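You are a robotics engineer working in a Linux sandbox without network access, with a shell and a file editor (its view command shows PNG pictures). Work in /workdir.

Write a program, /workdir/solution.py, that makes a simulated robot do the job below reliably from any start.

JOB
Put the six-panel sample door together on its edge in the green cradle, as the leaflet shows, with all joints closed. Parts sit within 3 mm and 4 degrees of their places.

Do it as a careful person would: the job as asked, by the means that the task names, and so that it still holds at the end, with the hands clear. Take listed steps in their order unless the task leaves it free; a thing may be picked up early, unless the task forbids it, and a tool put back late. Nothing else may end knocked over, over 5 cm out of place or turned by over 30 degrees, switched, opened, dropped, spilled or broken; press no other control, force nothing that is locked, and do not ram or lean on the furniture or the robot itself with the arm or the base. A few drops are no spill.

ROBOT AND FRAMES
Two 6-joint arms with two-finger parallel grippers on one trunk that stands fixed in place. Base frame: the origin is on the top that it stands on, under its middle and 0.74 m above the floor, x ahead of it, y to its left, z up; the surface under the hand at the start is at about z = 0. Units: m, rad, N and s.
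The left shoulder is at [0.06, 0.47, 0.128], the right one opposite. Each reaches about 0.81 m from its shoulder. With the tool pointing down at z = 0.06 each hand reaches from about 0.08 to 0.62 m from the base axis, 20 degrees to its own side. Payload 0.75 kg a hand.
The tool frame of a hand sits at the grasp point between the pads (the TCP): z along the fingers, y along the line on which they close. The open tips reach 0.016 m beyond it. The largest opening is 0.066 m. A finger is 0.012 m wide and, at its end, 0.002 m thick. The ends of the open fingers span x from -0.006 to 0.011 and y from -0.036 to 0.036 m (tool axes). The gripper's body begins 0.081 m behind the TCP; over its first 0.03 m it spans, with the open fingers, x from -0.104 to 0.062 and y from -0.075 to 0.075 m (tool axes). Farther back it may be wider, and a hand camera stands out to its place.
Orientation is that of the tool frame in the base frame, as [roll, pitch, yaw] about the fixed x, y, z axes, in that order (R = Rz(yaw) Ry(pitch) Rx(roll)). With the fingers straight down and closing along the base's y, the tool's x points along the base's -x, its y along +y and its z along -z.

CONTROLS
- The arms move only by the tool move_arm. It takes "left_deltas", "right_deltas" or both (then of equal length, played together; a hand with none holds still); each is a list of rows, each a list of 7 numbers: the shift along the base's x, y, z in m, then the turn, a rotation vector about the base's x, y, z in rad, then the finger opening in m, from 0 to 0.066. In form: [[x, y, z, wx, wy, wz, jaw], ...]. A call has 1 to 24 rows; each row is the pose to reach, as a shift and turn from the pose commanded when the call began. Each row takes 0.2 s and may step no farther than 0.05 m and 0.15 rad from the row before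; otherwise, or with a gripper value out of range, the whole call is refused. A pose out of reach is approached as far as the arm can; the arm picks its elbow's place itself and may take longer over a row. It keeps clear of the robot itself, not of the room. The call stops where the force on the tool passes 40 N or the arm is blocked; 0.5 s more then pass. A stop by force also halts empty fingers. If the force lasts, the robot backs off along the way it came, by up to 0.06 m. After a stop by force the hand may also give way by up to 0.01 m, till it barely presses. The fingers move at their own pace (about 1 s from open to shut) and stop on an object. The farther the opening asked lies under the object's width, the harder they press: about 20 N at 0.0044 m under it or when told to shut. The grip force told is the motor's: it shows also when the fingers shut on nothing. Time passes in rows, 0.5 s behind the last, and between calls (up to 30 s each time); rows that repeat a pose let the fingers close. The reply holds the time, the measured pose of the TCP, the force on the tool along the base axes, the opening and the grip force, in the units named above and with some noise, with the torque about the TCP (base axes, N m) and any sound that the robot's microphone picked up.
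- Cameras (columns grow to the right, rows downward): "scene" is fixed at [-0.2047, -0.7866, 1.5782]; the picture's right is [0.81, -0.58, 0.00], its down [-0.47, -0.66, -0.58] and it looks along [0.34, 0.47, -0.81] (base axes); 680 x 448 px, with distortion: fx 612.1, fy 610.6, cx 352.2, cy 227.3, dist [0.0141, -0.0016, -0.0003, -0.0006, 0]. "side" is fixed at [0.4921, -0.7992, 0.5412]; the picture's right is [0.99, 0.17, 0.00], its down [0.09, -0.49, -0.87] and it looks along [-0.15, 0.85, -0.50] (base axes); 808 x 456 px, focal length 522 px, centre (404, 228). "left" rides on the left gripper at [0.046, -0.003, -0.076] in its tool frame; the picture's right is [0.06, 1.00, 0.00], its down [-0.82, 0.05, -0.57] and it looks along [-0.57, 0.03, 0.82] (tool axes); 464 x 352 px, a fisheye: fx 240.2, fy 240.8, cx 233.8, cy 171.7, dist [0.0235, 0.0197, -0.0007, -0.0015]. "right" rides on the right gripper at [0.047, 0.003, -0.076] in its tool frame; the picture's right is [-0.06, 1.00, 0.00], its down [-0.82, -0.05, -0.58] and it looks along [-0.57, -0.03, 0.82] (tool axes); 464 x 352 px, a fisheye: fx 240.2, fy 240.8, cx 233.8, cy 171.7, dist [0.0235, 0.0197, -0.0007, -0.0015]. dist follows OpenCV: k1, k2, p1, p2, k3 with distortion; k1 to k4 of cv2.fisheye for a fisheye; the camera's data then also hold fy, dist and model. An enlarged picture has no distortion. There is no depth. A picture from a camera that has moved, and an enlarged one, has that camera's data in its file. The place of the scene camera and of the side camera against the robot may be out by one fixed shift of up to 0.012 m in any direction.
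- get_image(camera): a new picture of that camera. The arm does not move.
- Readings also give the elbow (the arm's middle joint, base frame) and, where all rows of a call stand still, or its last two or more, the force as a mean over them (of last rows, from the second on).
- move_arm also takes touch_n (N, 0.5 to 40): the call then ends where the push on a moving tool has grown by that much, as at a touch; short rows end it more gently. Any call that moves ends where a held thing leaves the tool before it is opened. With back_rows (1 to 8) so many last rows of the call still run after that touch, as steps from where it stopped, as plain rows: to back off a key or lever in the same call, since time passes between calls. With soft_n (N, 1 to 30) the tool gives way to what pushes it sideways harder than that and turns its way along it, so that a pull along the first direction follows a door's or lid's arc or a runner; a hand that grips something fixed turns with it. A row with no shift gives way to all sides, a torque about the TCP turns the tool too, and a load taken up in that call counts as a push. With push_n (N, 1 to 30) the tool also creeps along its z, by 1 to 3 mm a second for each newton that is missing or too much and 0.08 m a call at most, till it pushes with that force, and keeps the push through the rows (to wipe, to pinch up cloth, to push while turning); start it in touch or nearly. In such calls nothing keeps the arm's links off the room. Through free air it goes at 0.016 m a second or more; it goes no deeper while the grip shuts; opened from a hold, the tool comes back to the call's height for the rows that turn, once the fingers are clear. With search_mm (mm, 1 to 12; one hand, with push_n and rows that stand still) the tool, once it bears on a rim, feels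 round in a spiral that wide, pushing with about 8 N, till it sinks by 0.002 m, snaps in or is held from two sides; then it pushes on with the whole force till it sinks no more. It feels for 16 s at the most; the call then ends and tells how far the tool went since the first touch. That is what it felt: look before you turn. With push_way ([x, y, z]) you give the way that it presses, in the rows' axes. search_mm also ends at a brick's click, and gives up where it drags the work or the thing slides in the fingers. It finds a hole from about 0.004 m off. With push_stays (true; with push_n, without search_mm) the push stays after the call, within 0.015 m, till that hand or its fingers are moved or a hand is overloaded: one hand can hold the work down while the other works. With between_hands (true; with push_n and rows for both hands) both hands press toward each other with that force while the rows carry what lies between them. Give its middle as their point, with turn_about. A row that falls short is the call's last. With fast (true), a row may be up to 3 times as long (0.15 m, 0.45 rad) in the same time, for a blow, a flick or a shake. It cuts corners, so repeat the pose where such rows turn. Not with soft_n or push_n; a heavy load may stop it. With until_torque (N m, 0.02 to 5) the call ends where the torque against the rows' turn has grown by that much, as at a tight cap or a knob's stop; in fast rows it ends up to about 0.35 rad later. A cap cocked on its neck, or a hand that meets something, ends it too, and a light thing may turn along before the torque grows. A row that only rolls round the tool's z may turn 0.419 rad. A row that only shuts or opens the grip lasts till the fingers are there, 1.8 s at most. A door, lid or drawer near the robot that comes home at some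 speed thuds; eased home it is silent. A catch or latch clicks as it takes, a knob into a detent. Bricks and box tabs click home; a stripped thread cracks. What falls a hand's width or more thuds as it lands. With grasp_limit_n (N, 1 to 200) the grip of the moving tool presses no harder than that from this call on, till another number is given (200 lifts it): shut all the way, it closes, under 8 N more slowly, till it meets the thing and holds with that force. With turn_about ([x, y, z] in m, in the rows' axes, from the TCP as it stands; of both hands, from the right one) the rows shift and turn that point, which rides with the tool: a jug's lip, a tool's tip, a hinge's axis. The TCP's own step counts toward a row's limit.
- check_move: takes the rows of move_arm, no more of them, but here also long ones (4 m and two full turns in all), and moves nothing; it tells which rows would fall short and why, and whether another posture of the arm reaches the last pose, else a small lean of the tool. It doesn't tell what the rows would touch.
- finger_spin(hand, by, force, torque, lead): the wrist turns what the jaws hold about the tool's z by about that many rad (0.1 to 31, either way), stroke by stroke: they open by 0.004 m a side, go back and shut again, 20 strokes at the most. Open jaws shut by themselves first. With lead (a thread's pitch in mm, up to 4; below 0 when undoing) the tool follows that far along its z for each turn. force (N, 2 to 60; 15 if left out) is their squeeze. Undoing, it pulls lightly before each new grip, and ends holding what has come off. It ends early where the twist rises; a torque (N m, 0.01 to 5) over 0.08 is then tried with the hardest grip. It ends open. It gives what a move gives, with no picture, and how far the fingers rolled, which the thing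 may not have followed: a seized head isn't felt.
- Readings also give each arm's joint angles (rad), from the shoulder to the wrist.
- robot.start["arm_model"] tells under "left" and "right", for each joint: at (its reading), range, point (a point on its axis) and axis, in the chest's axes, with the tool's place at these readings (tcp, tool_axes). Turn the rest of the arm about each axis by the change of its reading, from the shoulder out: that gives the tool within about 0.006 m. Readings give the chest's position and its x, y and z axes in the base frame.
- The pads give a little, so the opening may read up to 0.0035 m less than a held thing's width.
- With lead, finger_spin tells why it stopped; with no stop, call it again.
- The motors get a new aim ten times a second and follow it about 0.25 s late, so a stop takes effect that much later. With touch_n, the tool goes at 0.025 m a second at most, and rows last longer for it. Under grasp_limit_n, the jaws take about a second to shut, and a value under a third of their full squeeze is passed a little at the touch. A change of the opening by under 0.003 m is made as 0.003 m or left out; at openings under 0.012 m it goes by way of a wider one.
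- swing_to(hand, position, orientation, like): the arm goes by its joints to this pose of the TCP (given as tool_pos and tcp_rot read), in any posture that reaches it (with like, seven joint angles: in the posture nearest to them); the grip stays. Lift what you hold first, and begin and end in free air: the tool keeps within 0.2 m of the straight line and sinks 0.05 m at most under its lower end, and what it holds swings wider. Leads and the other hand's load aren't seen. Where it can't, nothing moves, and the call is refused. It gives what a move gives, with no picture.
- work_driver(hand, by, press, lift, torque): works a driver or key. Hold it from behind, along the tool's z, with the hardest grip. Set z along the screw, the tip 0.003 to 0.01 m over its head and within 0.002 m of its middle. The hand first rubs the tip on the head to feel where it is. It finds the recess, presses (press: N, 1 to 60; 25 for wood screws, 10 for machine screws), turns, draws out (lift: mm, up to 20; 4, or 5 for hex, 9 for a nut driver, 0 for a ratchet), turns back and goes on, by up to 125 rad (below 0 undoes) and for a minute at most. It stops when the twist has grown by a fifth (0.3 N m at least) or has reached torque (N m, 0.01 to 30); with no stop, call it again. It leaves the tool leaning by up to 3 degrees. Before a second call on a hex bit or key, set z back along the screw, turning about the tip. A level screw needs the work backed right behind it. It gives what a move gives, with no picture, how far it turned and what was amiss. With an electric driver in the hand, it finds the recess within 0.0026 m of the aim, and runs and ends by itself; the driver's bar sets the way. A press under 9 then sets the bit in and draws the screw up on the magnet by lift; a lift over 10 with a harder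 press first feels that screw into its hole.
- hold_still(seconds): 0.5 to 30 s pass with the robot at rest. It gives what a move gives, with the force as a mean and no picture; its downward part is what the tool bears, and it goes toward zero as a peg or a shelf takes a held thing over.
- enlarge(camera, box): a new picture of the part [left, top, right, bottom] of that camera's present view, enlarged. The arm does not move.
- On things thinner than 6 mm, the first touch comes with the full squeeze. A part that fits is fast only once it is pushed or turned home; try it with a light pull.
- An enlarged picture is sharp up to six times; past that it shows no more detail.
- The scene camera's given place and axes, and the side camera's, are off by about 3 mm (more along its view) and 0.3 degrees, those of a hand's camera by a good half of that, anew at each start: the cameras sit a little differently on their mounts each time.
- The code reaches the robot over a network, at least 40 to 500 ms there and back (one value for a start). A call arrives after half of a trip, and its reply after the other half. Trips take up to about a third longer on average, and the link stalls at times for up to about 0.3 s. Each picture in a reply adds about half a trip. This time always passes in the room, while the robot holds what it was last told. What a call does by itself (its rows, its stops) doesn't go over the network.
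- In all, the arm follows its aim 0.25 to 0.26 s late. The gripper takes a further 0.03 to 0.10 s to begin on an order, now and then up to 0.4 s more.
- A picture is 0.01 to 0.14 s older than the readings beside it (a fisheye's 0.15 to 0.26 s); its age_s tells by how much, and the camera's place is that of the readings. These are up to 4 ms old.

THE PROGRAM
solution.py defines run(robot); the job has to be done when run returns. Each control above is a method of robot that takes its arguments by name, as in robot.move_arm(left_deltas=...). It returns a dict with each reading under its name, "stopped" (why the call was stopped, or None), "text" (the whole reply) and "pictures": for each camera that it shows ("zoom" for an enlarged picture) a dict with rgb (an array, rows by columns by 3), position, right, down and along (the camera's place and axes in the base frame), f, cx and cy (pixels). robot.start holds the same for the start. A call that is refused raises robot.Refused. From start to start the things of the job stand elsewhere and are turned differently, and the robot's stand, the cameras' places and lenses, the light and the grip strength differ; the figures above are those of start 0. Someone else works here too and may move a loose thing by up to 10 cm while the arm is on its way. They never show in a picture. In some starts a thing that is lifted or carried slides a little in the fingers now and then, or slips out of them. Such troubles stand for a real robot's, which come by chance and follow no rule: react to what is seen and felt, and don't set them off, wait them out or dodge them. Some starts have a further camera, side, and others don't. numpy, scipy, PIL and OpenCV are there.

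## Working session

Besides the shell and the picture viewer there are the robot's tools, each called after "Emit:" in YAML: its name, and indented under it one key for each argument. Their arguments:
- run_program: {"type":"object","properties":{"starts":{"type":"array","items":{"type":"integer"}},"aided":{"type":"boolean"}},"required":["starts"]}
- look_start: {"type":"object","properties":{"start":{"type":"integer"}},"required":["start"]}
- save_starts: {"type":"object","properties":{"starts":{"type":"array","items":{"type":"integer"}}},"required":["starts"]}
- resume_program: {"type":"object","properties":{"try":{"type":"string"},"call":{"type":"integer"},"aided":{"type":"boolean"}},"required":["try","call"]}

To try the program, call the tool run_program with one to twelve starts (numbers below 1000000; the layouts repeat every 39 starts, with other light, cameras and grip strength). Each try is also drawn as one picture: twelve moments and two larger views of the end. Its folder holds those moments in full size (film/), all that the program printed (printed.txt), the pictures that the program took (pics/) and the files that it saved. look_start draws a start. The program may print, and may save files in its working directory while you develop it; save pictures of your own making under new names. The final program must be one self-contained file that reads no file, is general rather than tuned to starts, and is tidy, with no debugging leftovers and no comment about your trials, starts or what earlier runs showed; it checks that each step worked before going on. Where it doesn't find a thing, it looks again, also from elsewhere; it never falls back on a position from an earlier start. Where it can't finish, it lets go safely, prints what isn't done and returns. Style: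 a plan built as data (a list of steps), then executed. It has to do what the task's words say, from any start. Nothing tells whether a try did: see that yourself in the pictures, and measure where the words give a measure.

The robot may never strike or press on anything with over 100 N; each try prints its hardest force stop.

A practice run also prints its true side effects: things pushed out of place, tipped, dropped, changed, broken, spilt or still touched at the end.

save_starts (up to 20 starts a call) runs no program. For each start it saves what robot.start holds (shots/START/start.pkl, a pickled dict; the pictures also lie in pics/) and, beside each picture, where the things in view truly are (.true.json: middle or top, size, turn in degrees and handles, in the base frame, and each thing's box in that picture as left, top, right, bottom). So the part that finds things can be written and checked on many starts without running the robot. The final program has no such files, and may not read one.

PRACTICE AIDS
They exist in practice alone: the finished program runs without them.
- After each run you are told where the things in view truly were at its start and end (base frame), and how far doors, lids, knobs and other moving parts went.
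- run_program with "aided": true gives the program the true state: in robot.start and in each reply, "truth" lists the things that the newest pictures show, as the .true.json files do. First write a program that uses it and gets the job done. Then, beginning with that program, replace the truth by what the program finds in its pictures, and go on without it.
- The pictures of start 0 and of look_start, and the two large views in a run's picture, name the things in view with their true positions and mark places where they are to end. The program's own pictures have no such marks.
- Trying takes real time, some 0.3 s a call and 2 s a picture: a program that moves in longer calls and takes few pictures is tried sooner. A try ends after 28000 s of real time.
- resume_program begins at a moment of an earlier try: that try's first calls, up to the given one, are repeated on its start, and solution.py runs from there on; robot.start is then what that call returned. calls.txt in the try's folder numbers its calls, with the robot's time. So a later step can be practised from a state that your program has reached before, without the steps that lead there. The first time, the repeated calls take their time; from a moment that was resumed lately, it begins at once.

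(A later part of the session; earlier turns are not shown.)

Emit:
run_program:
  starts: [40,41,42,43,44,45,46,47,48,49,50,51]

```text
start 40: the program ran to its end; ended at 1328 s after 751 calls; force stops 0; side effects: none; picture: runs/032_start40/film.png
truly, at the start (base frame, m): door stile middle [0.206, 0.039, 0.01], turned -99.0 degrees; door stile middle [0.335, -0.007, 0.01], turned -90.0 degrees; end rail middle [0.336, 0.283, 0.01], turned -88.0 degrees; middle rail middle [0.386, 0.431, 0.01], turned -91.0 degrees; middle rail middle [0.361, 0.354, 0.01], turned -78.0 degrees; end rail middle [0.28, 0.491, 0.01], turned -88.0 degrees; long muntin middle [0.526, 0.503, 0.012], turned -55.0 degrees; short muntin middle [0.542, 0.376, 0.012], turned -74.0 degrees; long muntin middle [0.476, 0.147, 0.012], turned 119.0 degrees; large door panel middle [0.324, -0.312, 0.042], turned -83.0 degrees; small door panel middle [0.228, -0.323, 0.042], turned -83.0 degrees; large door panel middle [0.276, -0.317, 0.042], turned -83.0 degrees; large door panel middle [0.548, -0.289, 0.042], turned -94.0 degrees; small door panel middle [0.596, -0.292, 0.042], turned -94.0 degrees; large door panel middle [0.5, -0.286, 0.042], turned -94.0 degrees; panel rest middle [0.276, -0.317, 0.01], turned -83.0 degrees
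truly, at the end (base frame, m): door stile middle [0.403, 0.021, 0.186], turned -90.0 degrees; door stile middle [0.403, 0.02, 0.028], turned -90.0 degrees; end rail middle [0.403, 0.202, 0.107], turned -90.0 degrees; middle rail middle [0.403, -0.024, 0.107], turned -90.0 degrees; middle rail middle [0.403, 0.065, 0.107], turned -90.0 degrees; end rail middle [0.404, -0.162, 0.107], turned 90.0 degrees; long muntin middle [0.403, 0.132, 0.107], turned 90.0 degrees; short muntin middle [0.403, 0.02, 0.107], turned -90.0 degrees; long muntin middle [0.403, -0.092, 0.107], turned 90.0 degrees; large door panel middle [0.403, -0.092, 0.069], turned 90.0 degrees; small door panel middle [0.403, 0.02, 0.069], turned 90.0 degrees; large door panel middle [0.403, 0.133, 0.069], turned 90.0 degrees; large door panel middle [0.404, -0.091, 0.144], turned -90.0 degrees; small door panel middle [0.403, 0.021, 0.144], turned -90.0 degrees; large door panel middle [0.403, 0.132, 0.144], turned -90.0 degrees; panel rest middle [0.276, -0.317, 0.01], turned -83.0 degrees
doubtful []
calls 751 real 2110 cpu 102

start 41: the program ran to its end; ended at 2193 s after 979 calls; force stops 0; side effects: none; picture: runs/032_start41/film.png
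truly, at the start (base frame, m): door stile middle [0.196, 0.016, 0.01], turned -81.0 degrees; door stile middle [0.303, 0.025, 0.01], turned -91.0 degrees; end rail middle [0.271, 0.274, 0.01], turned -95.0 degrees; middle rail middle [0.365, 0.448, 0.01], turned -101.0 degrees; middle rail middle [0.235, 0.374, 0.01], turned -95.0 degrees; end rail middle [0.337, 0.532, 0.01], turned -84.0 degrees; long muntin middle [0.459, 0.04, 0.012], turned -92.0 degrees; short muntin middle [0.455, 0.369, 0.012], turned -160.0 degrees; long muntin middle [0.469, 0.272, 0.012], turned 1.0 degrees; large door panel middle [0.253, -0.283, 0.042], turned -84.0 degrees; small door panel middle [0.157, -0.292, 0.042], turned -84.0 degrees; large door panel middle [0.205, -0.287, 0.042], turned -84.0 degrees; large door panel middle [0.464, -0.305, 0.042], turned -113.0 degrees; small door panel middle [0.508, -0.324, 0.042], turned -113.0 degrees; large door panel middle [0.419, -0.287, 0.042], turned -113.0 degrees; panel rest middle [0.205, -0.287, 0.01], turned -84.0 degrees
truly, at the end (base frame, m): door stile middle [0.196, 0.016, 0.01], turned -81.0 degrees; door stile middle [0.403, 0.02, 0.028], turned -90.0 degrees; end rail middle [0.403, 0.202, 0.107], turned -90.0 degrees; middle rail middle [0.403, 0.064, 0.107], turned -90.0 degrees; middle rail middle [0.403, -0.025, 0.107], turned 89.0 degrees; end rail middle [0.403, -0.162, 0.107], turned 91.0 degrees; long muntin middle [0.448, -0.004, 0.012], turned -90.0 degrees; short muntin middle [0.403, 0.02, 0.107], turned -90.0 degrees; long muntin middle [0.403, 0.132, 0.107], turned -90.0 degrees; large door panel middle [0.403, -0.092, 0.069], turned -90.0 degrees; small door panel middle [0.156, -0.292, 0.042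], turned -85.0 degrees; large door panel middle [0.204, -0.287, 0.042], turned -85.0 degrees; large door panel middle [0.464, -0.306, 0.042], turned -113.0 degrees; small door panel middle [0.403, 0.02, 0.069], turned -90.0 degrees; large door panel middle [0.403, 0.132, 0.069], turned 90.0 degrees; panel rest middle [0.464, -0.306, 0.01], turned -113.0 degrees
ERR right muntin Trouble('no long muntin lies so that it can be taken and fitted')
calls 979 real 2842 cpu 422

start 42: the program ran to its end; ended at 1478 s after 814 calls; force stops 0; side effects: none; picture: runs/032_start42/film.png
truly, at the start (base frame, m): door stile middle [0.211, -0.036, 0.01], turned -78.0 degrees; door stile middle [0.325, -0.052, 0.01], turned -87.0 degrees; end rail middle [0.241, 0.217, 0.01], turned -101.0 degrees; middle rail middle [0.268, 0.365, 0.01], turned -98.0 degrees; middle rail middle [0.359, 0.293, 0.01], turned -93.0 degrees; end rail middle [0.302, 0.459, 0.01], turned -85.0 degrees; long muntin middle [0.443, 0.458, 0.012], turned 80.0 degrees; short muntin middle [0.566, 0.466, 0.012], turned 89.0 degrees; long muntin middle [0.542, 0.291, 0.012], turned -91.0 degrees; large door panel middle [0.324, -0.396, 0.042], turned -121.0 degrees; small door panel middle [0.241, -0.347, 0.042], turned -121.0 degrees; large door panel middle [0.282, -0.372, 0.042], turned -121.0 degrees; large door panel middle [0.476, -0.351, 0.042], turned -76.0 degrees; small door panel middle [0.523, -0.339, 0.042], turned -76.0 degrees; large door panel middle [0.43, -0.362, 0.042], turned -76.0 degrees; panel rest middle [0.282, -0.372, 0.01], turned -121.0 degrees
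truly, at the end (base frame, m): door stile middle [0.403, -0.03, 0.186], turned -90.0 degrees; door stile middle [0.403, -0.031, 0.028], turned -90.0 degrees; end rail middle [0.404, 0.152, 0.107], turned -90.0 degrees; middle rail middle [0.403, -0.074, 0.107], turned -90.0 degrees; middle rail middle [0.404, 0.014, 0.107], turned -90.0 degrees; end rail middle [0.403, -0.212, 0.107], turned 90.0 degrees; long muntin middle [0.404, 0.082, 0.107], turned -90.0 degrees; short muntin middle [0.403, -0.03, 0.107], turned -90.0 degrees; long muntin middle [0.403, -0.142, 0.107], turned 90.0 degrees; large door panel middle [0.404, 0.082, 0.144], turned -90.0 degrees; small door panel middle [0.404, -0.03, 0.144], turned 90.0 degrees; large door panel middle [0.404, -0.142, 0.144], turned 90.0 degrees; large door panel middle [0.403, 0.082, 0.069], turned 90.0 degrees; small door panel middle [0.403, -0.03, 0.069], turned -90.0 degrees; large door panel middle [0.403, -0.142, 0.069], turned -90.0 degrees; panel rest middle [0.281, -0.371, 0.01], turned -121.0 degrees
doubtful []
calls 814 real 2377 cpu 117

start 43: the program ran to its end; ended at 1321 s after 770 calls; force stops 0; side effects: none; picture: runs/032_start43/film.png
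truly, at the start (base frame, m): door stile middle [0.213, -0.022, 0.01], turned -80.0 degrees; door stile middle [0.32, 0.024, 0.01], turned -93.0 degrees; end rail middle [0.285, 0.273, 0.01], turned -87.0 degrees; middle rail middle [0.305, 0.44, 0.01], turned -81.0 degrees; middle rail middle [0.266, 0.351, 0.01], turned -95.0 degrees; end rail middle [0.286, 0.527, 0.01], turned -90.0 degrees; long muntin middle [0.498, 0.295, 0.012], turned -105.0 degrees; short muntin middle [0.446, 0.475, 0.012], turned -179.0 degrees; long muntin middle [0.589, 0.311, 0.012], turned 120.0 degrees; large door panel middle [0.347, -0.338, 0.042], turned -82.0 degrees; small door panel middle [0.252, -0.351, 0.042], turned -82.0 degrees; large door panel middle [0.299, -0.344, 0.042], turned -82.0 degrees; large door panel middle [0.495, -0.33, 0.042], turned -65.0 degrees; small door panel middle [0.539, -0.31, 0.042], turned -65.0 degrees; large door panel middle [0.452, -0.351, 0.042], turned -65.0 degrees; panel rest middle [0.299, -0.344, 0.01], turned -82.0 degrees
truly, at the end (base frame, m): door stile middle [0.403, 0.02, 0.186], turned -90.0 degrees; door stile middle [0.403, 0.02, 0.028], turned -90.0 degrees; end rail middle [0.403, 0.202, 0.107], turned -90.0 degrees; middle rail middle [0.403, 0.064, 0.107], turned -90.0 degrees; middle rail middle [0.403, -0.025, 0.107], turned -90.0 degrees; end rail middle [0.403, -0.163, 0.107], turned 90.0 degrees; long muntin middle [0.403, 0.132, 0.107], turned -90.0 degrees; short muntin middle [0.403, 0.02, 0.107], turned -90.0 degrees; long muntin middle [0.403, -0.093, 0.107], turned -90.0 degrees; large door panel middle [0.403, 0.132, 0.144], turned -90.0 degrees; small door panel middle [0.403, 0.019, 0.144], turned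 -90.0 degrees; large door panel middle [0.403, -0.092, 0.144], turned 90.0 degrees; large door panel middle [0.403, 0.131, 0.069], turned 90.0 degrees; small door panel middle [0.403, 0.02, 0.069], turned 90.0 degrees; large door panel middle [0.403, -0.093, 0.069], turned 90.0 degrees; panel rest middle [0.297, -0.345, 0.01], turned -82.0 degrees
doubtful []
calls 770 real 2152 cpu 104

start 44: the program ran to its end; ended at 1370 s after 797 calls; force stops 0; side effects: none; picture: runs/032_start44/film.png
truly, at the start (base frame, m): door stile middle [0.229, 0.04, 0.01], turned -96.0 degrees; door stile middle [0.308, 0.023, 0.01], turned -90.0 degrees; end rail middle [0.3, 0.298, 0.01], turned -89.0 degrees; middle rail middle [0.313, 0.419, 0.01], turned -91.0 degrees; middle rail middle [0.313, 0.351, 0.01], turned -90.0 degrees; end rail middle [0.251, 0.495, 0.01], turned -78.0 degrees; long muntin middle [0.513, 0.134, 0.012], turned 87.0 degrees; short muntin middle [0.465, 0.449, 0.012], turned -41.0 degrees; long muntin middle [0.565, 0.318, 0.012], turned 58.0 degrees; large door panel middle [0.311, -0.307, 0.042], turned -96.0 degrees; small door panel middle [0.215, -0.297, 0.042], turned -96.0 degrees; large door panel middle [0.263, -0.302, 0.042], turned -96.0 degrees; large door panel middle [0.524, -0.29, 0.042], turned -86.0 degrees; small door panel middle [0.572, -0.287, 0.042], turned -86.0 degrees; large door panel middle [0.476, -0.294, 0.042], turned -86.0 degrees; panel rest middle [0.263, -0.302, 0.01], turned -96.0 degrees
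truly, at the end (base frame, m): door stile middle [0.403, 0.021, 0.186], turned -90.0 degrees; door stile middle [0.403, 0.021, 0.028], turned -90.0 degrees; end rail middle [0.403, -0.161, 0.107], turned 90.0 degrees; middle rail middle [0.403, 0.065, 0.107], turned -90.0 degrees; middle rail middle [0.403, -0.023, 0.107], turned -90.0 degrees; end rail middle [0.403, 0.203, 0.107], turned -90.0 degrees; long muntin middle [0.403, -0.091, 0.107], turned -90.0 degrees; short muntin middle [0.403, 0.021, 0.107], turned -90.0 degrees; long muntin middle [0.403, 0.133, 0.107], turned -90.0 degrees; large door panel middle [0.403, 0.133, 0.069], turned -90.0 degrees; small door panel middle [0.403, 0.021, 0.069], turned 90.0 degrees; large door panel middle [0.403, -0.091, 0.069], turned 90.0 degrees; large door panel middle [0.403, -0.09, 0.144], turned -90.0 degrees; small door panel middle [0.403, 0.022, 0.144], turned -90.0 degrees; large door panel middle [0.403, 0.134, 0.144], turned -90.0 degrees; panel rest middle [0.265, -0.303, 0.01], turned -96.0 degrees
doubtful []
calls 797 real 2257 cpu 126

start 45: the program ran to its end; ended at 1331 s after 784 calls; force stops 0; side effects: none; picture: runs/032_start45/film.png
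truly, at the start (base frame, m): door stile middle [0.233, 0.003, 0.01], turned -81.0 degrees; door stile middle [0.326, 0.028, 0.01], turned -89.0 degrees; end rail middle [0.317, 0.287, 0.01], turned -93.0 degrees; middle rail middle [0.339, 0.414, 0.01], turned -87.0 degrees; middle rail middle [0.291, 0.353, 0.01], turned -89.0 degrees; end rail middle [0.302, 0.49, 0.01], turned -83.0 degrees; long muntin middle [0.469, 0.314, 0.012], turned 104.0 degrees; short muntin middle [0.559, 0.512, 0.012], turned -170.0 degrees; long muntin middle [0.597, 0.322, 0.012], turned 4.0 degrees; large door panel middle [0.273, -0.311, 0.042], turned -98.0 degrees; small door panel middle [0.178, -0.297, 0.042], turned -98.0 degrees; large door panel middle [0.226, -0.304, 0.042], turned -98.0 degrees; large door panel middle [0.514, -0.292, 0.042], turned -90.0 degrees; small door panel middle [0.562, -0.292, 0.042], turned -90.0 degrees; large door panel middle [0.466, -0.291, 0.042], turned -90.0 degrees; panel rest middle [0.226, -0.304, 0.01], turned -98.0 degrees
truly, at the end (base frame, m): door stile middle [0.403, 0.02, 0.186], turned -90.0 degrees; door stile middle [0.403, 0.02, 0.028], turned -90.0 degrees; end rail middle [0.403, 0.202, 0.107], turned -90.0 degrees; middle rail middle [0.403, 0.064, 0.107], turned -90.0 degrees; middle rail middle [0.403, -0.024, 0.107], turned -90.0 degrees; end rail middle [0.403, -0.162, 0.107], turned 90.0 degrees; long muntin middle [0.403, 0.132, 0.107], turned -90.0 degrees; short muntin middle [0.403, 0.02, 0.107], turned 90.0 degrees; long muntin middle [0.403, -0.092, 0.107], turned 90.0 degrees; large door panel middle [0.403, 0.132, 0.069], turned -90.0 degrees; small door panel middle [0.403, 0.021, 0.144], turned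 90.0 degrees; large door panel middle [0.403, -0.091, 0.144], turned 90.0 degrees; large door panel middle [0.403, 0.133, 0.144], turned -90.0 degrees; small door panel middle [0.403, 0.02, 0.069], turned -90.0 degrees; large door panel middle [0.403, -0.092, 0.069], turned -90.0 degrees; panel rest middle [0.225, -0.304, 0.01], turned -99.0 degrees
doubtful []
calls 784 real 2250 cpu 104

start 46: the program ran to its end; ended at 1537 s after 912 calls; force stops 0; side effects: none; picture: runs/032_start46/film.png
truly, at the start (base frame, m): door stile middle [0.195, 0.022, 0.01], turned -91.0 degrees; door stile middle [0.317, 0.016, 0.01], turned -90.0 degrees; end rail middle [0.328, 0.268, 0.01], turned -82.0 degrees; middle rail middle [0.304, 0.425, 0.01], turned -85.0 degrees; middle rail middle [0.392, 0.358, 0.01], turned -96.0 degrees; end rail middle [0.358, 0.512, 0.01], turned -104.0 degrees; long muntin middle [0.581, 0.527, 0.012], turned -16.0 degrees; short muntin middle [0.584, 0.395, 0.012], turned -47.0 degrees; long muntin middle [0.564, 0.303, 0.012], turned -168.0 degrees; large door panel middle [0.276, -0.288, 0.042], turned -88.0 degrees; small door panel middle [0.18, -0.292, 0.042], turned -88.0 degrees; large door panel middle [0.228, -0.29, 0.042], turned -88.0 degrees; large door panel middle [0.539, -0.295, 0.042], turned -101.0 degrees; small door panel middle [0.586, -0.304, 0.042], turned -101.0 degrees; large door panel middle [0.492, -0.286, 0.042], turned -101.0 degrees; panel rest middle [0.228, -0.29, 0.01], turned -88.0 degrees
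truly, at the end (base frame, m): door stile middle [0.403, 0.02, 0.186], turned 90.0 degrees; door stile middle [0.403, 0.02, 0.028], turned -90.0 degrees; end rail middle [0.404, -0.162, 0.107], turned 90.0 degrees; middle rail middle [0.403, -0.024, 0.107], turned -90.0 degrees; middle rail middle [0.403, 0.064, 0.107], turned -90.0 degrees; end rail middle [0.403, 0.202, 0.107], turned -90.0 degrees; long muntin middle [0.404, -0.092, 0.107], turned -90.0 degrees; short muntin middle [0.403, 0.02, 0.107], turned -90.0 degrees; long muntin middle [0.403, 0.132, 0.107], turned 90.0 degrees; large door panel middle [0.403, 0.132, 0.069], turned 90.0 degrees; small door panel middle [0.403, 0.021, 0.144], turned 90.0 degrees; large door panel middle [0.403, -0.092, 0.069], turned 90.0 degrees; large door panel middle [0.404, -0.092, 0.144], turned -90.0 degrees; small door panel middle [0.403, 0.02, 0.069], turned -90.0 degrees; large door panel middle [0.403, 0.133, 0.144], turned -90.0 degrees; panel rest middle [0.228, -0.29, 0.01], turned -88.0 degrees
doubtful []
calls 912 real 2409 cpu 120

start 47: the program ran to its end; ended at 1499 s after 823 calls; force stops 0; side effects: none; picture: runs/032_start47/film.png
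truly, at the start (base frame, m): door stile middle [0.222, -0.003, 0.01], turned -78.0 degrees; door stile middle [0.32, -0.035, 0.01], turned -91.0 degrees; end rail middle [0.293, 0.238, 0.01], turned -84.0 degrees; middle rail middle [0.392, 0.373, 0.01], turned -96.0 degrees; middle rail middle [0.287, 0.305, 0.01], turned -86.0 degrees; end rail middle [0.346, 0.447, 0.01], turned -90.0 degrees; long muntin middle [0.616, 0.469, 0.012], turned 27.0 degrees; short muntin middle [0.471, 0.14, 0.012], turned -149.0 degrees; long muntin middle [0.569, 0.349, 0.012], turned -72.0 degrees; large door panel middle [0.3, -0.326, 0.042], turned -77.0 degrees; small door panel middle [0.206, -0.348, 0.042], turned -77.0 degrees; large door panel middle [0.253, -0.337, 0.042], turned -77.0 degrees; large door panel middle [0.532, -0.356, 0.042], turned -116.0 degrees; small door panel middle [0.575, -0.378, 0.042], turned -116.0 degrees; large door panel middle [0.489, -0.335, 0.042], turned -116.0 degrees; panel rest middle [0.253, -0.337, 0.01], turned -77.0 degrees
truly, at the end (base frame, m): door stile middle [0.403, -0.03, 0.186], turned -90.0 degrees; door stile middle [0.403, -0.03, 0.028], turned -90.0 degrees; end rail middle [0.403, 0.152, 0.107], turned -90.0 degrees; middle rail middle [0.403, 0.014, 0.107], turned -90.0 degrees; middle rail middle [0.403, -0.074, 0.107], turned -90.0 degrees; end rail middle [0.404, -0.212, 0.107], turned 90.0 degrees; long muntin middle [0.403, -0.142, 0.107], turned 90.0 degrees; short muntin middle [0.404, -0.03, 0.107], turned -90.0 degrees; long muntin middle [0.403, 0.082, 0.107], turned -90.0 degrees; large door panel middle [0.403, 0.082, 0.069], turned 90.0 degrees; small door panel middle [0.403, -0.03, 0.069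], turned -90.0 degrees; large door panel middle [0.403, -0.142, 0.069], turned 90.0 degrees; large door panel middle [0.404, -0.141, 0.144], turned -90.0 degrees; small door panel middle [0.403, -0.029, 0.144], turned -90.0 degrees; large door panel middle [0.403, 0.083, 0.144], turned -90.0 degrees; panel rest middle [0.252, -0.337, 0.01], turned -77.0 degrees
doubtful []
calls 823 real 2367 cpu 111

start 48: the program ran to its end; ended at 1342 s after 770 calls; force stops 0; side effects: none; picture: runs/032_start48/film.png
truly, at the start (base frame, m): door stile middle [0.202, -0.011, 0.01], turned -79.0 degrees; door stile middle [0.321, -0.047, 0.01], turned -94.0 degrees; end rail middle [0.271, 0.241, 0.01], turned -88.0 degrees; middle rail middle [0.292, 0.361, 0.01], turned -95.0 degrees; middle rail middle [0.321, 0.3, 0.01], turned -88.0 degrees; end rail middle [0.279, 0.441, 0.01], turned -80.0 degrees; long muntin middle [0.499, 0.148, 0.012], turned 61.0 degrees; short muntin middle [0.6, 0.378, 0.012], turned -84.0 degrees; long muntin middle [0.491, 0.309, 0.012], turned -41.0 degrees; large door panel middle [0.337, -0.336, 0.042], turned -87.0 degrees; small door panel middle [0.241, -0.341, 0.042], turned -87.0 degrees; large door panel middle [0.289, -0.338, 0.042], turned -87.0 degrees; large door panel middle [0.547, -0.357, 0.042], turned -67.0 degrees; small door panel middle [0.592, -0.339, 0.042], turned -67.0 degrees; large door panel middle [0.503, -0.376, 0.042], turned -67.0 degrees; panel rest middle [0.289, -0.338, 0.01], turned -87.0 degrees
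truly, at the end (base frame, m): door stile middle [0.403, -0.029, 0.186], turned -90.0 degrees; door stile middle [0.403, -0.029, 0.028], turned -90.0 degrees; end rail middle [0.403, -0.211, 0.107], turned 90.0 degrees; middle rail middle [0.403, 0.015, 0.107], turned -90.0 degrees; middle rail middle [0.403, -0.073, 0.107], turned -90.0 degrees; end rail middle [0.403, 0.153, 0.107], turned -90.0 degrees; long muntin middle [0.403, -0.141, 0.107], turned -90.0 degrees; short muntin middle [0.403, -0.029, 0.107], turned -90.0 degrees; long muntin middle [0.403, 0.084, 0.107], turned -90.0 degrees; large door panel middle [0.403, -0.141, 0.069], turned -90.0 degrees; small door panel middle [0.403, -0.029, 0.069], turned -90.0 degrees; large door panel middle [0.403, 0.083, 0.069], turned 90.0 degrees; large door panel middle [0.403, 0.084, 0.144], turned 90.0 degrees; small door panel middle [0.403, -0.028, 0.144], turned 90.0 degrees; large door panel middle [0.403, -0.14, 0.144], turned 90.0 degrees; panel rest middle [0.287, -0.339, 0.01], turned -87.0 degrees
doubtful []
calls 770 real 2185 cpu 107

start 49: the program ran to its end; ended at 1620 s after 898 calls; force stops 0; side effects: none; picture: runs/032_start49/film.png
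truly, at the start (base frame, m): door stile middle [0.162, -0.037, 0.01], turned -100.0 degrees; door stile middle [0.261, -0.033, 0.01], turned -94.0 degrees; end rail middle [0.201, 0.232, 0.01], turned -96.0 degrees; middle rail middle [0.352, 0.371, 0.01], turned -85.0 degrees; middle rail middle [0.245, 0.305, 0.01], turned -90.0 degrees; end rail middle [0.242, 0.465, 0.01], turned -65.0 degrees; long muntin middle [0.418, 0.197, 0.012], turned 101.0 degrees; short muntin middle [0.449, 0.038, 0.012], turned 129.0 degrees; long muntin middle [0.496, 0.338, 0.012], turned 114.0 degrees; large door panel middle [0.295, -0.396, 0.042], turned -94.0 degrees; small door panel middle [0.2, -0.39, 0.042], turned -94.0 degrees; large door panel middle [0.248, -0.393, 0.042], turned -94.0 degrees; large door panel middle [0.419, -0.38, 0.042], turned -99.0 degrees; small door panel middle [0.467, -0.387, 0.042], turned -99.0 degrees; large door panel middle [0.372, -0.373, 0.042], turned -99.0 degrees; panel rest middle [0.419, -0.38, 0.01], turned -99.0 degrees
truly, at the end (base frame, m): door stile middle [0.353, -0.03, 0.186], turned -90.0 degrees; door stile middle [0.353, -0.031, 0.028], turned -90.0 degrees; end rail middle [0.353, 0.152, 0.107], turned -90.0 degrees; middle rail middle [0.353, 0.014, 0.107], turned -90.0 degrees; middle rail middle [0.353, -0.074, 0.107], turned -90.0 degrees; end rail middle [0.353, -0.212, 0.107], turned 90.0 degrees; long muntin middle [0.353, -0.142, 0.107], turned -90.0 degrees; short muntin middle [0.353, -0.03, 0.107], turned -90.0 degrees; long muntin middle [0.353, 0.082, 0.107], turned 90.0 degrees; large door panel middle [0.353, 0.082, 0.069], turned 90.0 degrees; small door panel middle [0.353, -0.03, 0.144],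 turned 90.0 degrees; large door panel middle [0.353, -0.142, 0.144], turned 90.0 degrees; large door panel middle [0.353, -0.143, 0.069], turned 90.0 degrees; small door panel middle [0.353, -0.03, 0.069], turned -90.0 degrees; large door panel middle [0.353, 0.082, 0.144], turned 90.0 degrees; panel rest middle [0.418, -0.38, 0.01], turned -99.0 degrees
doubtful []
calls 898 real 2528 cpu 135

start 50: the program ran to its end; ended at 1759 s after 967 calls; force stops 0; side effects: none; picture: runs/032_start50/film.png
truly, at the start (base frame, m): door stile middle [0.198, 0.022, 0.01], turned -85.0 degrees; door stile middle [0.304, 0.013, 0.01], turned -92.0 degrees; end rail middle [0.266, 0.272, 0.01], turned -93.0 degrees; middle rail middle [0.293, 0.424, 0.01], turned -90.0 degrees; middle rail middle [0.365, 0.343, 0.01], turned -101.0 degrees; end rail middle [0.393, 0.492, 0.01], turned -92.0 degrees; long muntin middle [0.501, 0.191, 0.012], turned 176.0 degrees; short muntin middle [0.647, 0.228, 0.012], turned -112.0 degrees; long muntin middle [0.613, 0.409, 0.012], turned -177.0 degrees; large door panel middle [0.244, -0.324, 0.042], turned -113.0 degrees; small door panel middle [0.155, -0.286, 0.042], turned -113.0 degrees; large door panel middle [0.199, -0.305, 0.042], turned -113.0 degrees; large door panel middle [0.393, -0.286, 0.042], turned -89.0 degrees; small door panel middle [0.441, -0.285, 0.042], turned -89.0 degrees; large door panel middle [0.345, -0.286, 0.042], turned -89.0 degrees; panel rest middle [0.393, -0.286, 0.01], turned -89.0 degrees
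truly, at the end (base frame, m): door stile middle [0.403, 0.02, 0.186], turned 90.0 degrees; door stile middle [0.403, 0.019, 0.028], turned -90.0 degrees; end rail middle [0.403, -0.162, 0.107], turned 90.0 degrees; middle rail middle [0.403, -0.024, 0.107], turned -90.0 degrees; middle rail middle [0.403, 0.064, 0.107], turned -90.0 degrees; end rail middle [0.403, 0.202, 0.107], turned -90.0 degrees; long muntin middle [0.403, 0.132, 0.107], turned 90.0 degrees; short muntin middle [0.403, 0.02, 0.107], turned 90.0 degrees; long muntin middle [0.403, -0.092, 0.107], turned -90.0 degrees; large door panel middle [0.403, 0.132, 0.069], turned -90.0 degrees; small door panel middle [0.403, 0.02, 0.069], turned 90.0 degrees; large door panel middle [0.403, -0.092, 0.144], turned 90.0 degrees; large door panel middle [0.403, -0.093, 0.069], turned -90.0 degrees; small door panel middle [0.403, 0.02, 0.144], turned -90.0 degrees; large door panel middle [0.403, 0.132, 0.144], turned -90.0 degrees; panel rest middle [0.39, -0.286, 0.01], turned -90.0 degrees
doubtful []
calls 967 real 2583 cpu 166

start 51: the program ran to its end; ended at 2393 s after 1121 calls; force stops 0; side effects: none; picture: runs/032_start51/film.png
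truly, at the start (base frame, m): door stile middle [0.233, -0.037, 0.01], turned -92.0 degrees; door stile middle [0.322, -0.017, 0.01], turned -87.0 degrees; end rail middle [0.305, 0.225, 0.01], turned -91.0 degrees; middle rail middle [0.338, 0.389, 0.01], turned -87.0 degrees; middle rail middle [0.328, 0.313, 0.01], turned -72.0 degrees; end rail middle [0.296, 0.478, 0.01], turned -88.0 degrees; long muntin middle [0.522, 0.48, 0.012], turned -158.0 degrees; short muntin middle [0.507, 0.088, 0.012], turned 114.0 degrees; long muntin middle [0.602, 0.295, 0.012], turned 10.0 degrees; large door panel middle [0.273, -0.333, 0.042], turned -86.0 degrees; small door panel middle [0.178, -0.339, 0.042], turned -86.0 degrees; large door panel middle [0.226, -0.336, 0.042], turned -86.0 degrees; large door panel middle [0.42, -0.349, 0.042], turned -103.0 degrees; small door panel middle [0.467, -0.36, 0.042], turned -103.0 degrees; large door panel middle [0.373, -0.339, 0.042], turned -103.0 degrees; panel rest middle [0.226, -0.336, 0.01], turned -86.0 degrees
truly, at the end (base frame, m): door stile middle [0.403, -0.03, 0.186], turned -90.0 degrees; door stile middle [0.403, -0.031, 0.028], turned -90.0 degrees; end rail middle [0.403, 0.152, 0.107], turned -90.0 degrees; middle rail middle [0.403, -0.074, 0.107], turned -90.0 degrees; middle rail middle [0.403, 0.014, 0.107], turned -90.0 degrees; end rail middle [0.403, -0.212, 0.107], turned 90.0 degrees; long muntin middle [0.403, 0.082, 0.107], turned 90.0 degrees; short muntin middle [0.403, -0.03, 0.107], turned 90.0 degrees; long muntin middle [0.403, -0.142, 0.107], turned -90.0 degrees; large door panel middle [0.403, 0.082, 0.069], turned -90.0 degrees; small door panel middle [0.403, -0.03, 0.069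], turned 90.0 degrees; large door panel middle [0.403, 0.082, 0.144], turned 90.0 degrees; large door panel middle [0.403, -0.143, 0.069], turned -90.0 degrees; small door panel middle [0.403, -0.03, 0.144], turned -90.0 degrees; large door panel middle [0.403, -0.142, 0.144], turned -90.0 degrees; panel rest middle [0.417, -0.349, 0.01], turned -102.0 degrees
doubtful []
calls 1121 real 2963 cpu 274
```

```bash
cd /workdir; python dev/top.py '032*'; grep -n -i -E "caught|trouble|lost|shove|reloc|put_down|hand" runs/032_start41/log.txt | cut -c1-200 | head -60
```

```text
032_start40  |0@0 SPlH. |1@121 Pl. |2@163 Pl. |3@198 Pl. |4@231 PlH. |5@281 PrH.. |6@339 Pr.. |7@378 Pr.. |8@420 Pl.. |9@461 Pl.. |10@505 PlH.. |11@570 Pr.. |12@609 Pr.. |13@648 Pr.. |14@684 PlH. end@750
032_start41  |0@0 SPlH. |1@110 Pl. |2@155 Pl.... |3@209 Pl<DROP@223><lost e middle rail@223>RPl<DROP@249><lost e middle rail@249>RPl. |4@299 Pl<lost e end rail@308>RPlH. |5@380 PrH.. |6@439 Pr.. |7@477 Pr.. |8@517 Pl.. |9@559 Pl.. |10@601 VRVRVR<nopick@680>VR<nopick@703>RVRVRVRVRVR<nopick@831>VR<nopick@857>RVRVR<nopick@919>VR<nopick@941>R<nopick@953>R<nopick@965>R<nopick@977> end@977
032_start42  |0@0 SPlH. |1@119 Pl. |2@161 Pl. |3@194 Pl.. |4@237 PlH. |5@287 PrH.. |6@345 Pr... |7@395 Pr.. |8@435 Pl.. |9@478 Pl<lost e short muntin@482>RPl.. |10@539 PlH.. |11@601 Pr.. |12@640 Pr.. |13@683 Pr.. |14@724 PlH.... end@813
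032_start43  |0@0 SPlH. |1@117 Pl. |2@159 Pl. |3@196 Pl.. |4@237 PlH. |5@289 PrH.. |6@347 Pr..<right None ['heard: thud'] F [-0.3 -0.2 -1.2]@383> |7@386 Pr.. |8@426 Pl.. |9@469 Pl.. |10@513 PlH.. |11@579 Pr.. |12@617 Pr.. |13@657 Pr.. |14@696 PlH. end@769
032_start44  |0@0 SPlH.. |1@117 Pl. |2@158 Pl. |3@190 Pl<lost e middle rail@199>RPl. |4@248 PlH. |5@297 PrH.. |6@354 Pr.. |7@394 Pr.. |8@432 Pl.. |9@475 Pl<DROP@489><lost e short muntin@489>RPl.. |10@546 PlH... |11@617 Pr.. |12@657 Pr.. |13@696 Pr.. |14@732 PlH. end@796
032_start45  |0@0 SPlH. |1@112 Pl. |2@154 Pl. |3@191 Pl.. |4@232 PlH. |5@284 PrH.. |6@341 Pr.. |7@383 Pr.. |8@426 Pl.. |9@467 Pl.. |10@512 PlH.. |11@577 Pr.. |12@620 Pr.. |13@660 Pr.. |14@701 PlH.. end@783
032_start46  |0@0 SPlH. |1@118 Pl<DROP@141><lost e end rail@141>RPl.. |2@200 Pl. |3@237 Pl. |4@272 PlH........<nogo@384>. |5@411 PrH.. |6@469 Pr.. |7@510 Pr.. |8@550 Pl.. |9@595 Pl.. |10@637 PlH.. |11@702 Pr.. |12@744 Pr.. |13@786 Pr.. |14@828 PlH.. end@911
032_start47  |0@0 SPlH. |1@114 Pl. |2@161 Pl. |3@194 Pl. |4@227 PlH... |5@298 PrH.. |6@356 Pr.. |7@397 Pr.. |8@440 Pl.. |9@481 PlHH.. |10@558 PlH.. |11@623 Pr.. |12@662 Pr.. |13@702 Pr.. |14@742 PlH... end@822
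032_start48  |0@0 SPlH.. |1@124 Pl. |2@167 Pl. |3@200 Pl. |4@236 PlH. |5@291 PrH.. |6@349 Pr.. |7@388 Pr.. |8@429 Pl.. |9@473 Pl.. |10@519 PlH.. |11@582 Pr.. |12@624 Pr.. |13@665 Pr.. |14@705 PlH. end@769
032_start49  |0@0 SPlH. |1@119 Pl. |2@165 Pl. |3@200 Pl. |4@235 PlH.. |5@290 PrH.. |6@348 Pr.. |7@388 Pr.. |8@429 Pl.. |9@473 PlHHH.. |10@575 PlH.. |11@634 Pr<lost e large panel@657>RD<there is no free spot for the @660>D<there is no free spot for the @663>D<there is no free spot for the @663>D<there is no free spot for the @667>D<there is no free spot for the @668>D<there is no free spot for the @671>D<there is no free spot for the @671>DRRPr.. |12@748 Pr.. |13@790 Pr.. |14@829 PlH.. end@897
032_start50  |0@0 SPlH. |1@106 Pl. |2@151 Pl<DROP@163><lost e middle rail@163>RPl. |3@212 Pl. |4@246 PlH. |5@297 PrH.. |6@352 Pr..<right None ['heard: thud'] F [1.0 0.2 -0.5]@387> |7@392 Pr.. |8@432 Pl.. |9@474 VRPl.. |10@542 PlH.. |11@604 Pr.. |12@645 Pr.. |13@682 Pr.. |14@720 PlH<DROP@734><lost e stile@734>RPlH<DROP@788><lost e stile@788>RPlH<DROP@832><lost e stile@832>R<lost e stile@850>R<lost e stile@865>RPlH... end@966
032_start51  |0@0 SPlH. |1@115 Pl. |2@157 Pl<DROP@169><lost e middle rail@169>RPl<lost e middle rail@192>RPl. |3@239 Pl<DROP@253><lost e middle rail@253>RPl. |4@300 PlH. |5@352 PrH.. |6@409 Pr..<right None ['heard: thud'] F [0.8 2.1 0.4]@445> |7@448 Pr<DROP@463><lost e large panel@463>RPr<DROP@489><lost e large panel@489>RPr.. |8@541 Pl.. |9@581 PlD<nohold@601>Pl.. |10@644 PlH<DROP@677><lost e long muntin@677>RPr.. |11@736 Pr<DROP@750><lost e large panel@750>RPl.. |12@810 Pr.. |13@847 VRVRVRVRVR<nopick@963>VRPlwH.. |14@1046 PlH.. end@1119
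33:  72  166.4 hand_over stile cost 4.7 left w32 at [-31 -3 -0] z[0.17 0.99 0.00] meet [275 41 127] next w20 at [15 0 6] z[-0.64 0.00 -0.77]
202: 223  395.1  !! left stopped in row 7 (left hand): the held thing left the tool; the commanded pose is now the measured one [] F [-0.1 2.4 -1.7]
203: 223  395.1  TROUBLE in approach the middle rail is not where it was
204: 223  395.1 CAUGHT right middle rail: the middle rail is not where it was
206: 223  395.1 LOST middle rail [268 195 149]
207: 223  395.1 relocate right middle rail middle rail
225: 249  448.1  !! left stopped in row 7 (left hand): the held thing left the tool; the commanded pose is now the measured one [] F [-0.6 0.0 -1.6]
226: 249  448.1  TROUBLE in pick the middle rail is not where it was
227: 249  448.1 CAUGHT right middle rail: the middle rail is not where it was
229: 249  448.1 LOST middle rail [279 271 55]
230: 249  448.1 relocate right middle rail middle rail
281: 308  556.1   TROUBLE in grasp the end rail is not where it was
282: 308  556.1  TROUBLE in pick the end rail is not where it was
283: 308  556.1 CAUGHT right end rail: the end rail is not where it was
285: 308  556.1 LOST end rail [335 526 10]
286: 308  556.1 relocate right end rail end rail
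308: 339  614.6 hand_over end rail cost 4.7 left w36 at [-0 3 -25] z[-0.00 -0.98 0.17] meet [275 26 177] next w20 at [-7 0 25] z[0.87 0.00 -0.50]
365: 393  714.5 hand_over large panel cost 11.4 right w14 at [-17 -0 5] z[0.17 0.01 -0.98] meet [294 -13 280] next w14 at [36 -0 -4] z[0.34 0.00 0.94]
595: 601 1068.3 shove long muntin
603: 611 1100.8 LOST long muntin [457 -5 12]
604: 611 1100.8 relocate right muntin long muntin
611: 632 1151.8 shove long muntin
619: 640 1183.6 LOST long muntin [450 -10 12]
620: 640 1183.6 relocate right muntin long muntin
625: 655 1212.6 shove long muntin
633: 664 1250.5 LOST long muntin [451 18 12]
634: 664 1250.5 relocate right muntin long muntin
640: 680 1284.3 CAUGHT right muntin: no long muntin lies so that it can be taken and fitted
642: 680 1284.3 shove long muntin
650: 688 1322.3 LOST long muntin [449 -7 13]
651: 688 1322.3 relocate right muntin long muntin
656: 703 1355.1 CAUGHT right muntin: no long muntin lies so that it can be taken and fitted
659: 703 1355.1  LOST long muntin [448 6 13]
660: 703 1355.1  relocate right muntin long muntin
664: 714 1385.9 shove long muntin
672: 725 1428.0 LOST long muntin [454 25 12]
673: 725 1428.0 relocate right muntin long muntin
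678: 740 1457.9 shove long muntin
686: 749 1499.9 LOST long muntin [449 39 13]
687: 749 1499.9 relocate right muntin long muntin
693: 765 1537.5 shove long muntin
701: 773 1570.6 LOST long muntin [449 10 12]
702: 773 1570.6 relocate right muntin long muntin
708: 787 1597.1 shove long muntin
716: 794 1628.0 LOST long muntin [448 2 13]
717: 794 1628.0 relocate right muntin long muntin
722: 807 1650.8 shove long muntin
730: 814 1681.7 LOST long muntin [449 -13 11]
731: 814 1681.7 relocate right muntin long muntin
735: 831 1719.8 CAUGHT right muntin: no long muntin lies so that it can be taken and fitted
737: 831 1719.8 shove long muntin
745: 839 1758.6 LOST long muntin [451 14 12]
746: 839 1758.6 relocate right muntin long muntin
752: 857 1802.5 CAUGHT right muntin: no long muntin lies so that it can be taken and fitted
755: 857 1802.5  LOST long muntin [450 9 13]
756: 857 1802.5  relocate right muntin long muntin
760: 870 1839.1 shove long muntin
768: 880 1883.3 LOST long muntin [449 28 12]
769: 880 1883.3 relocate right muntin long muntin
774: 896 1919.9 shove long muntin
```

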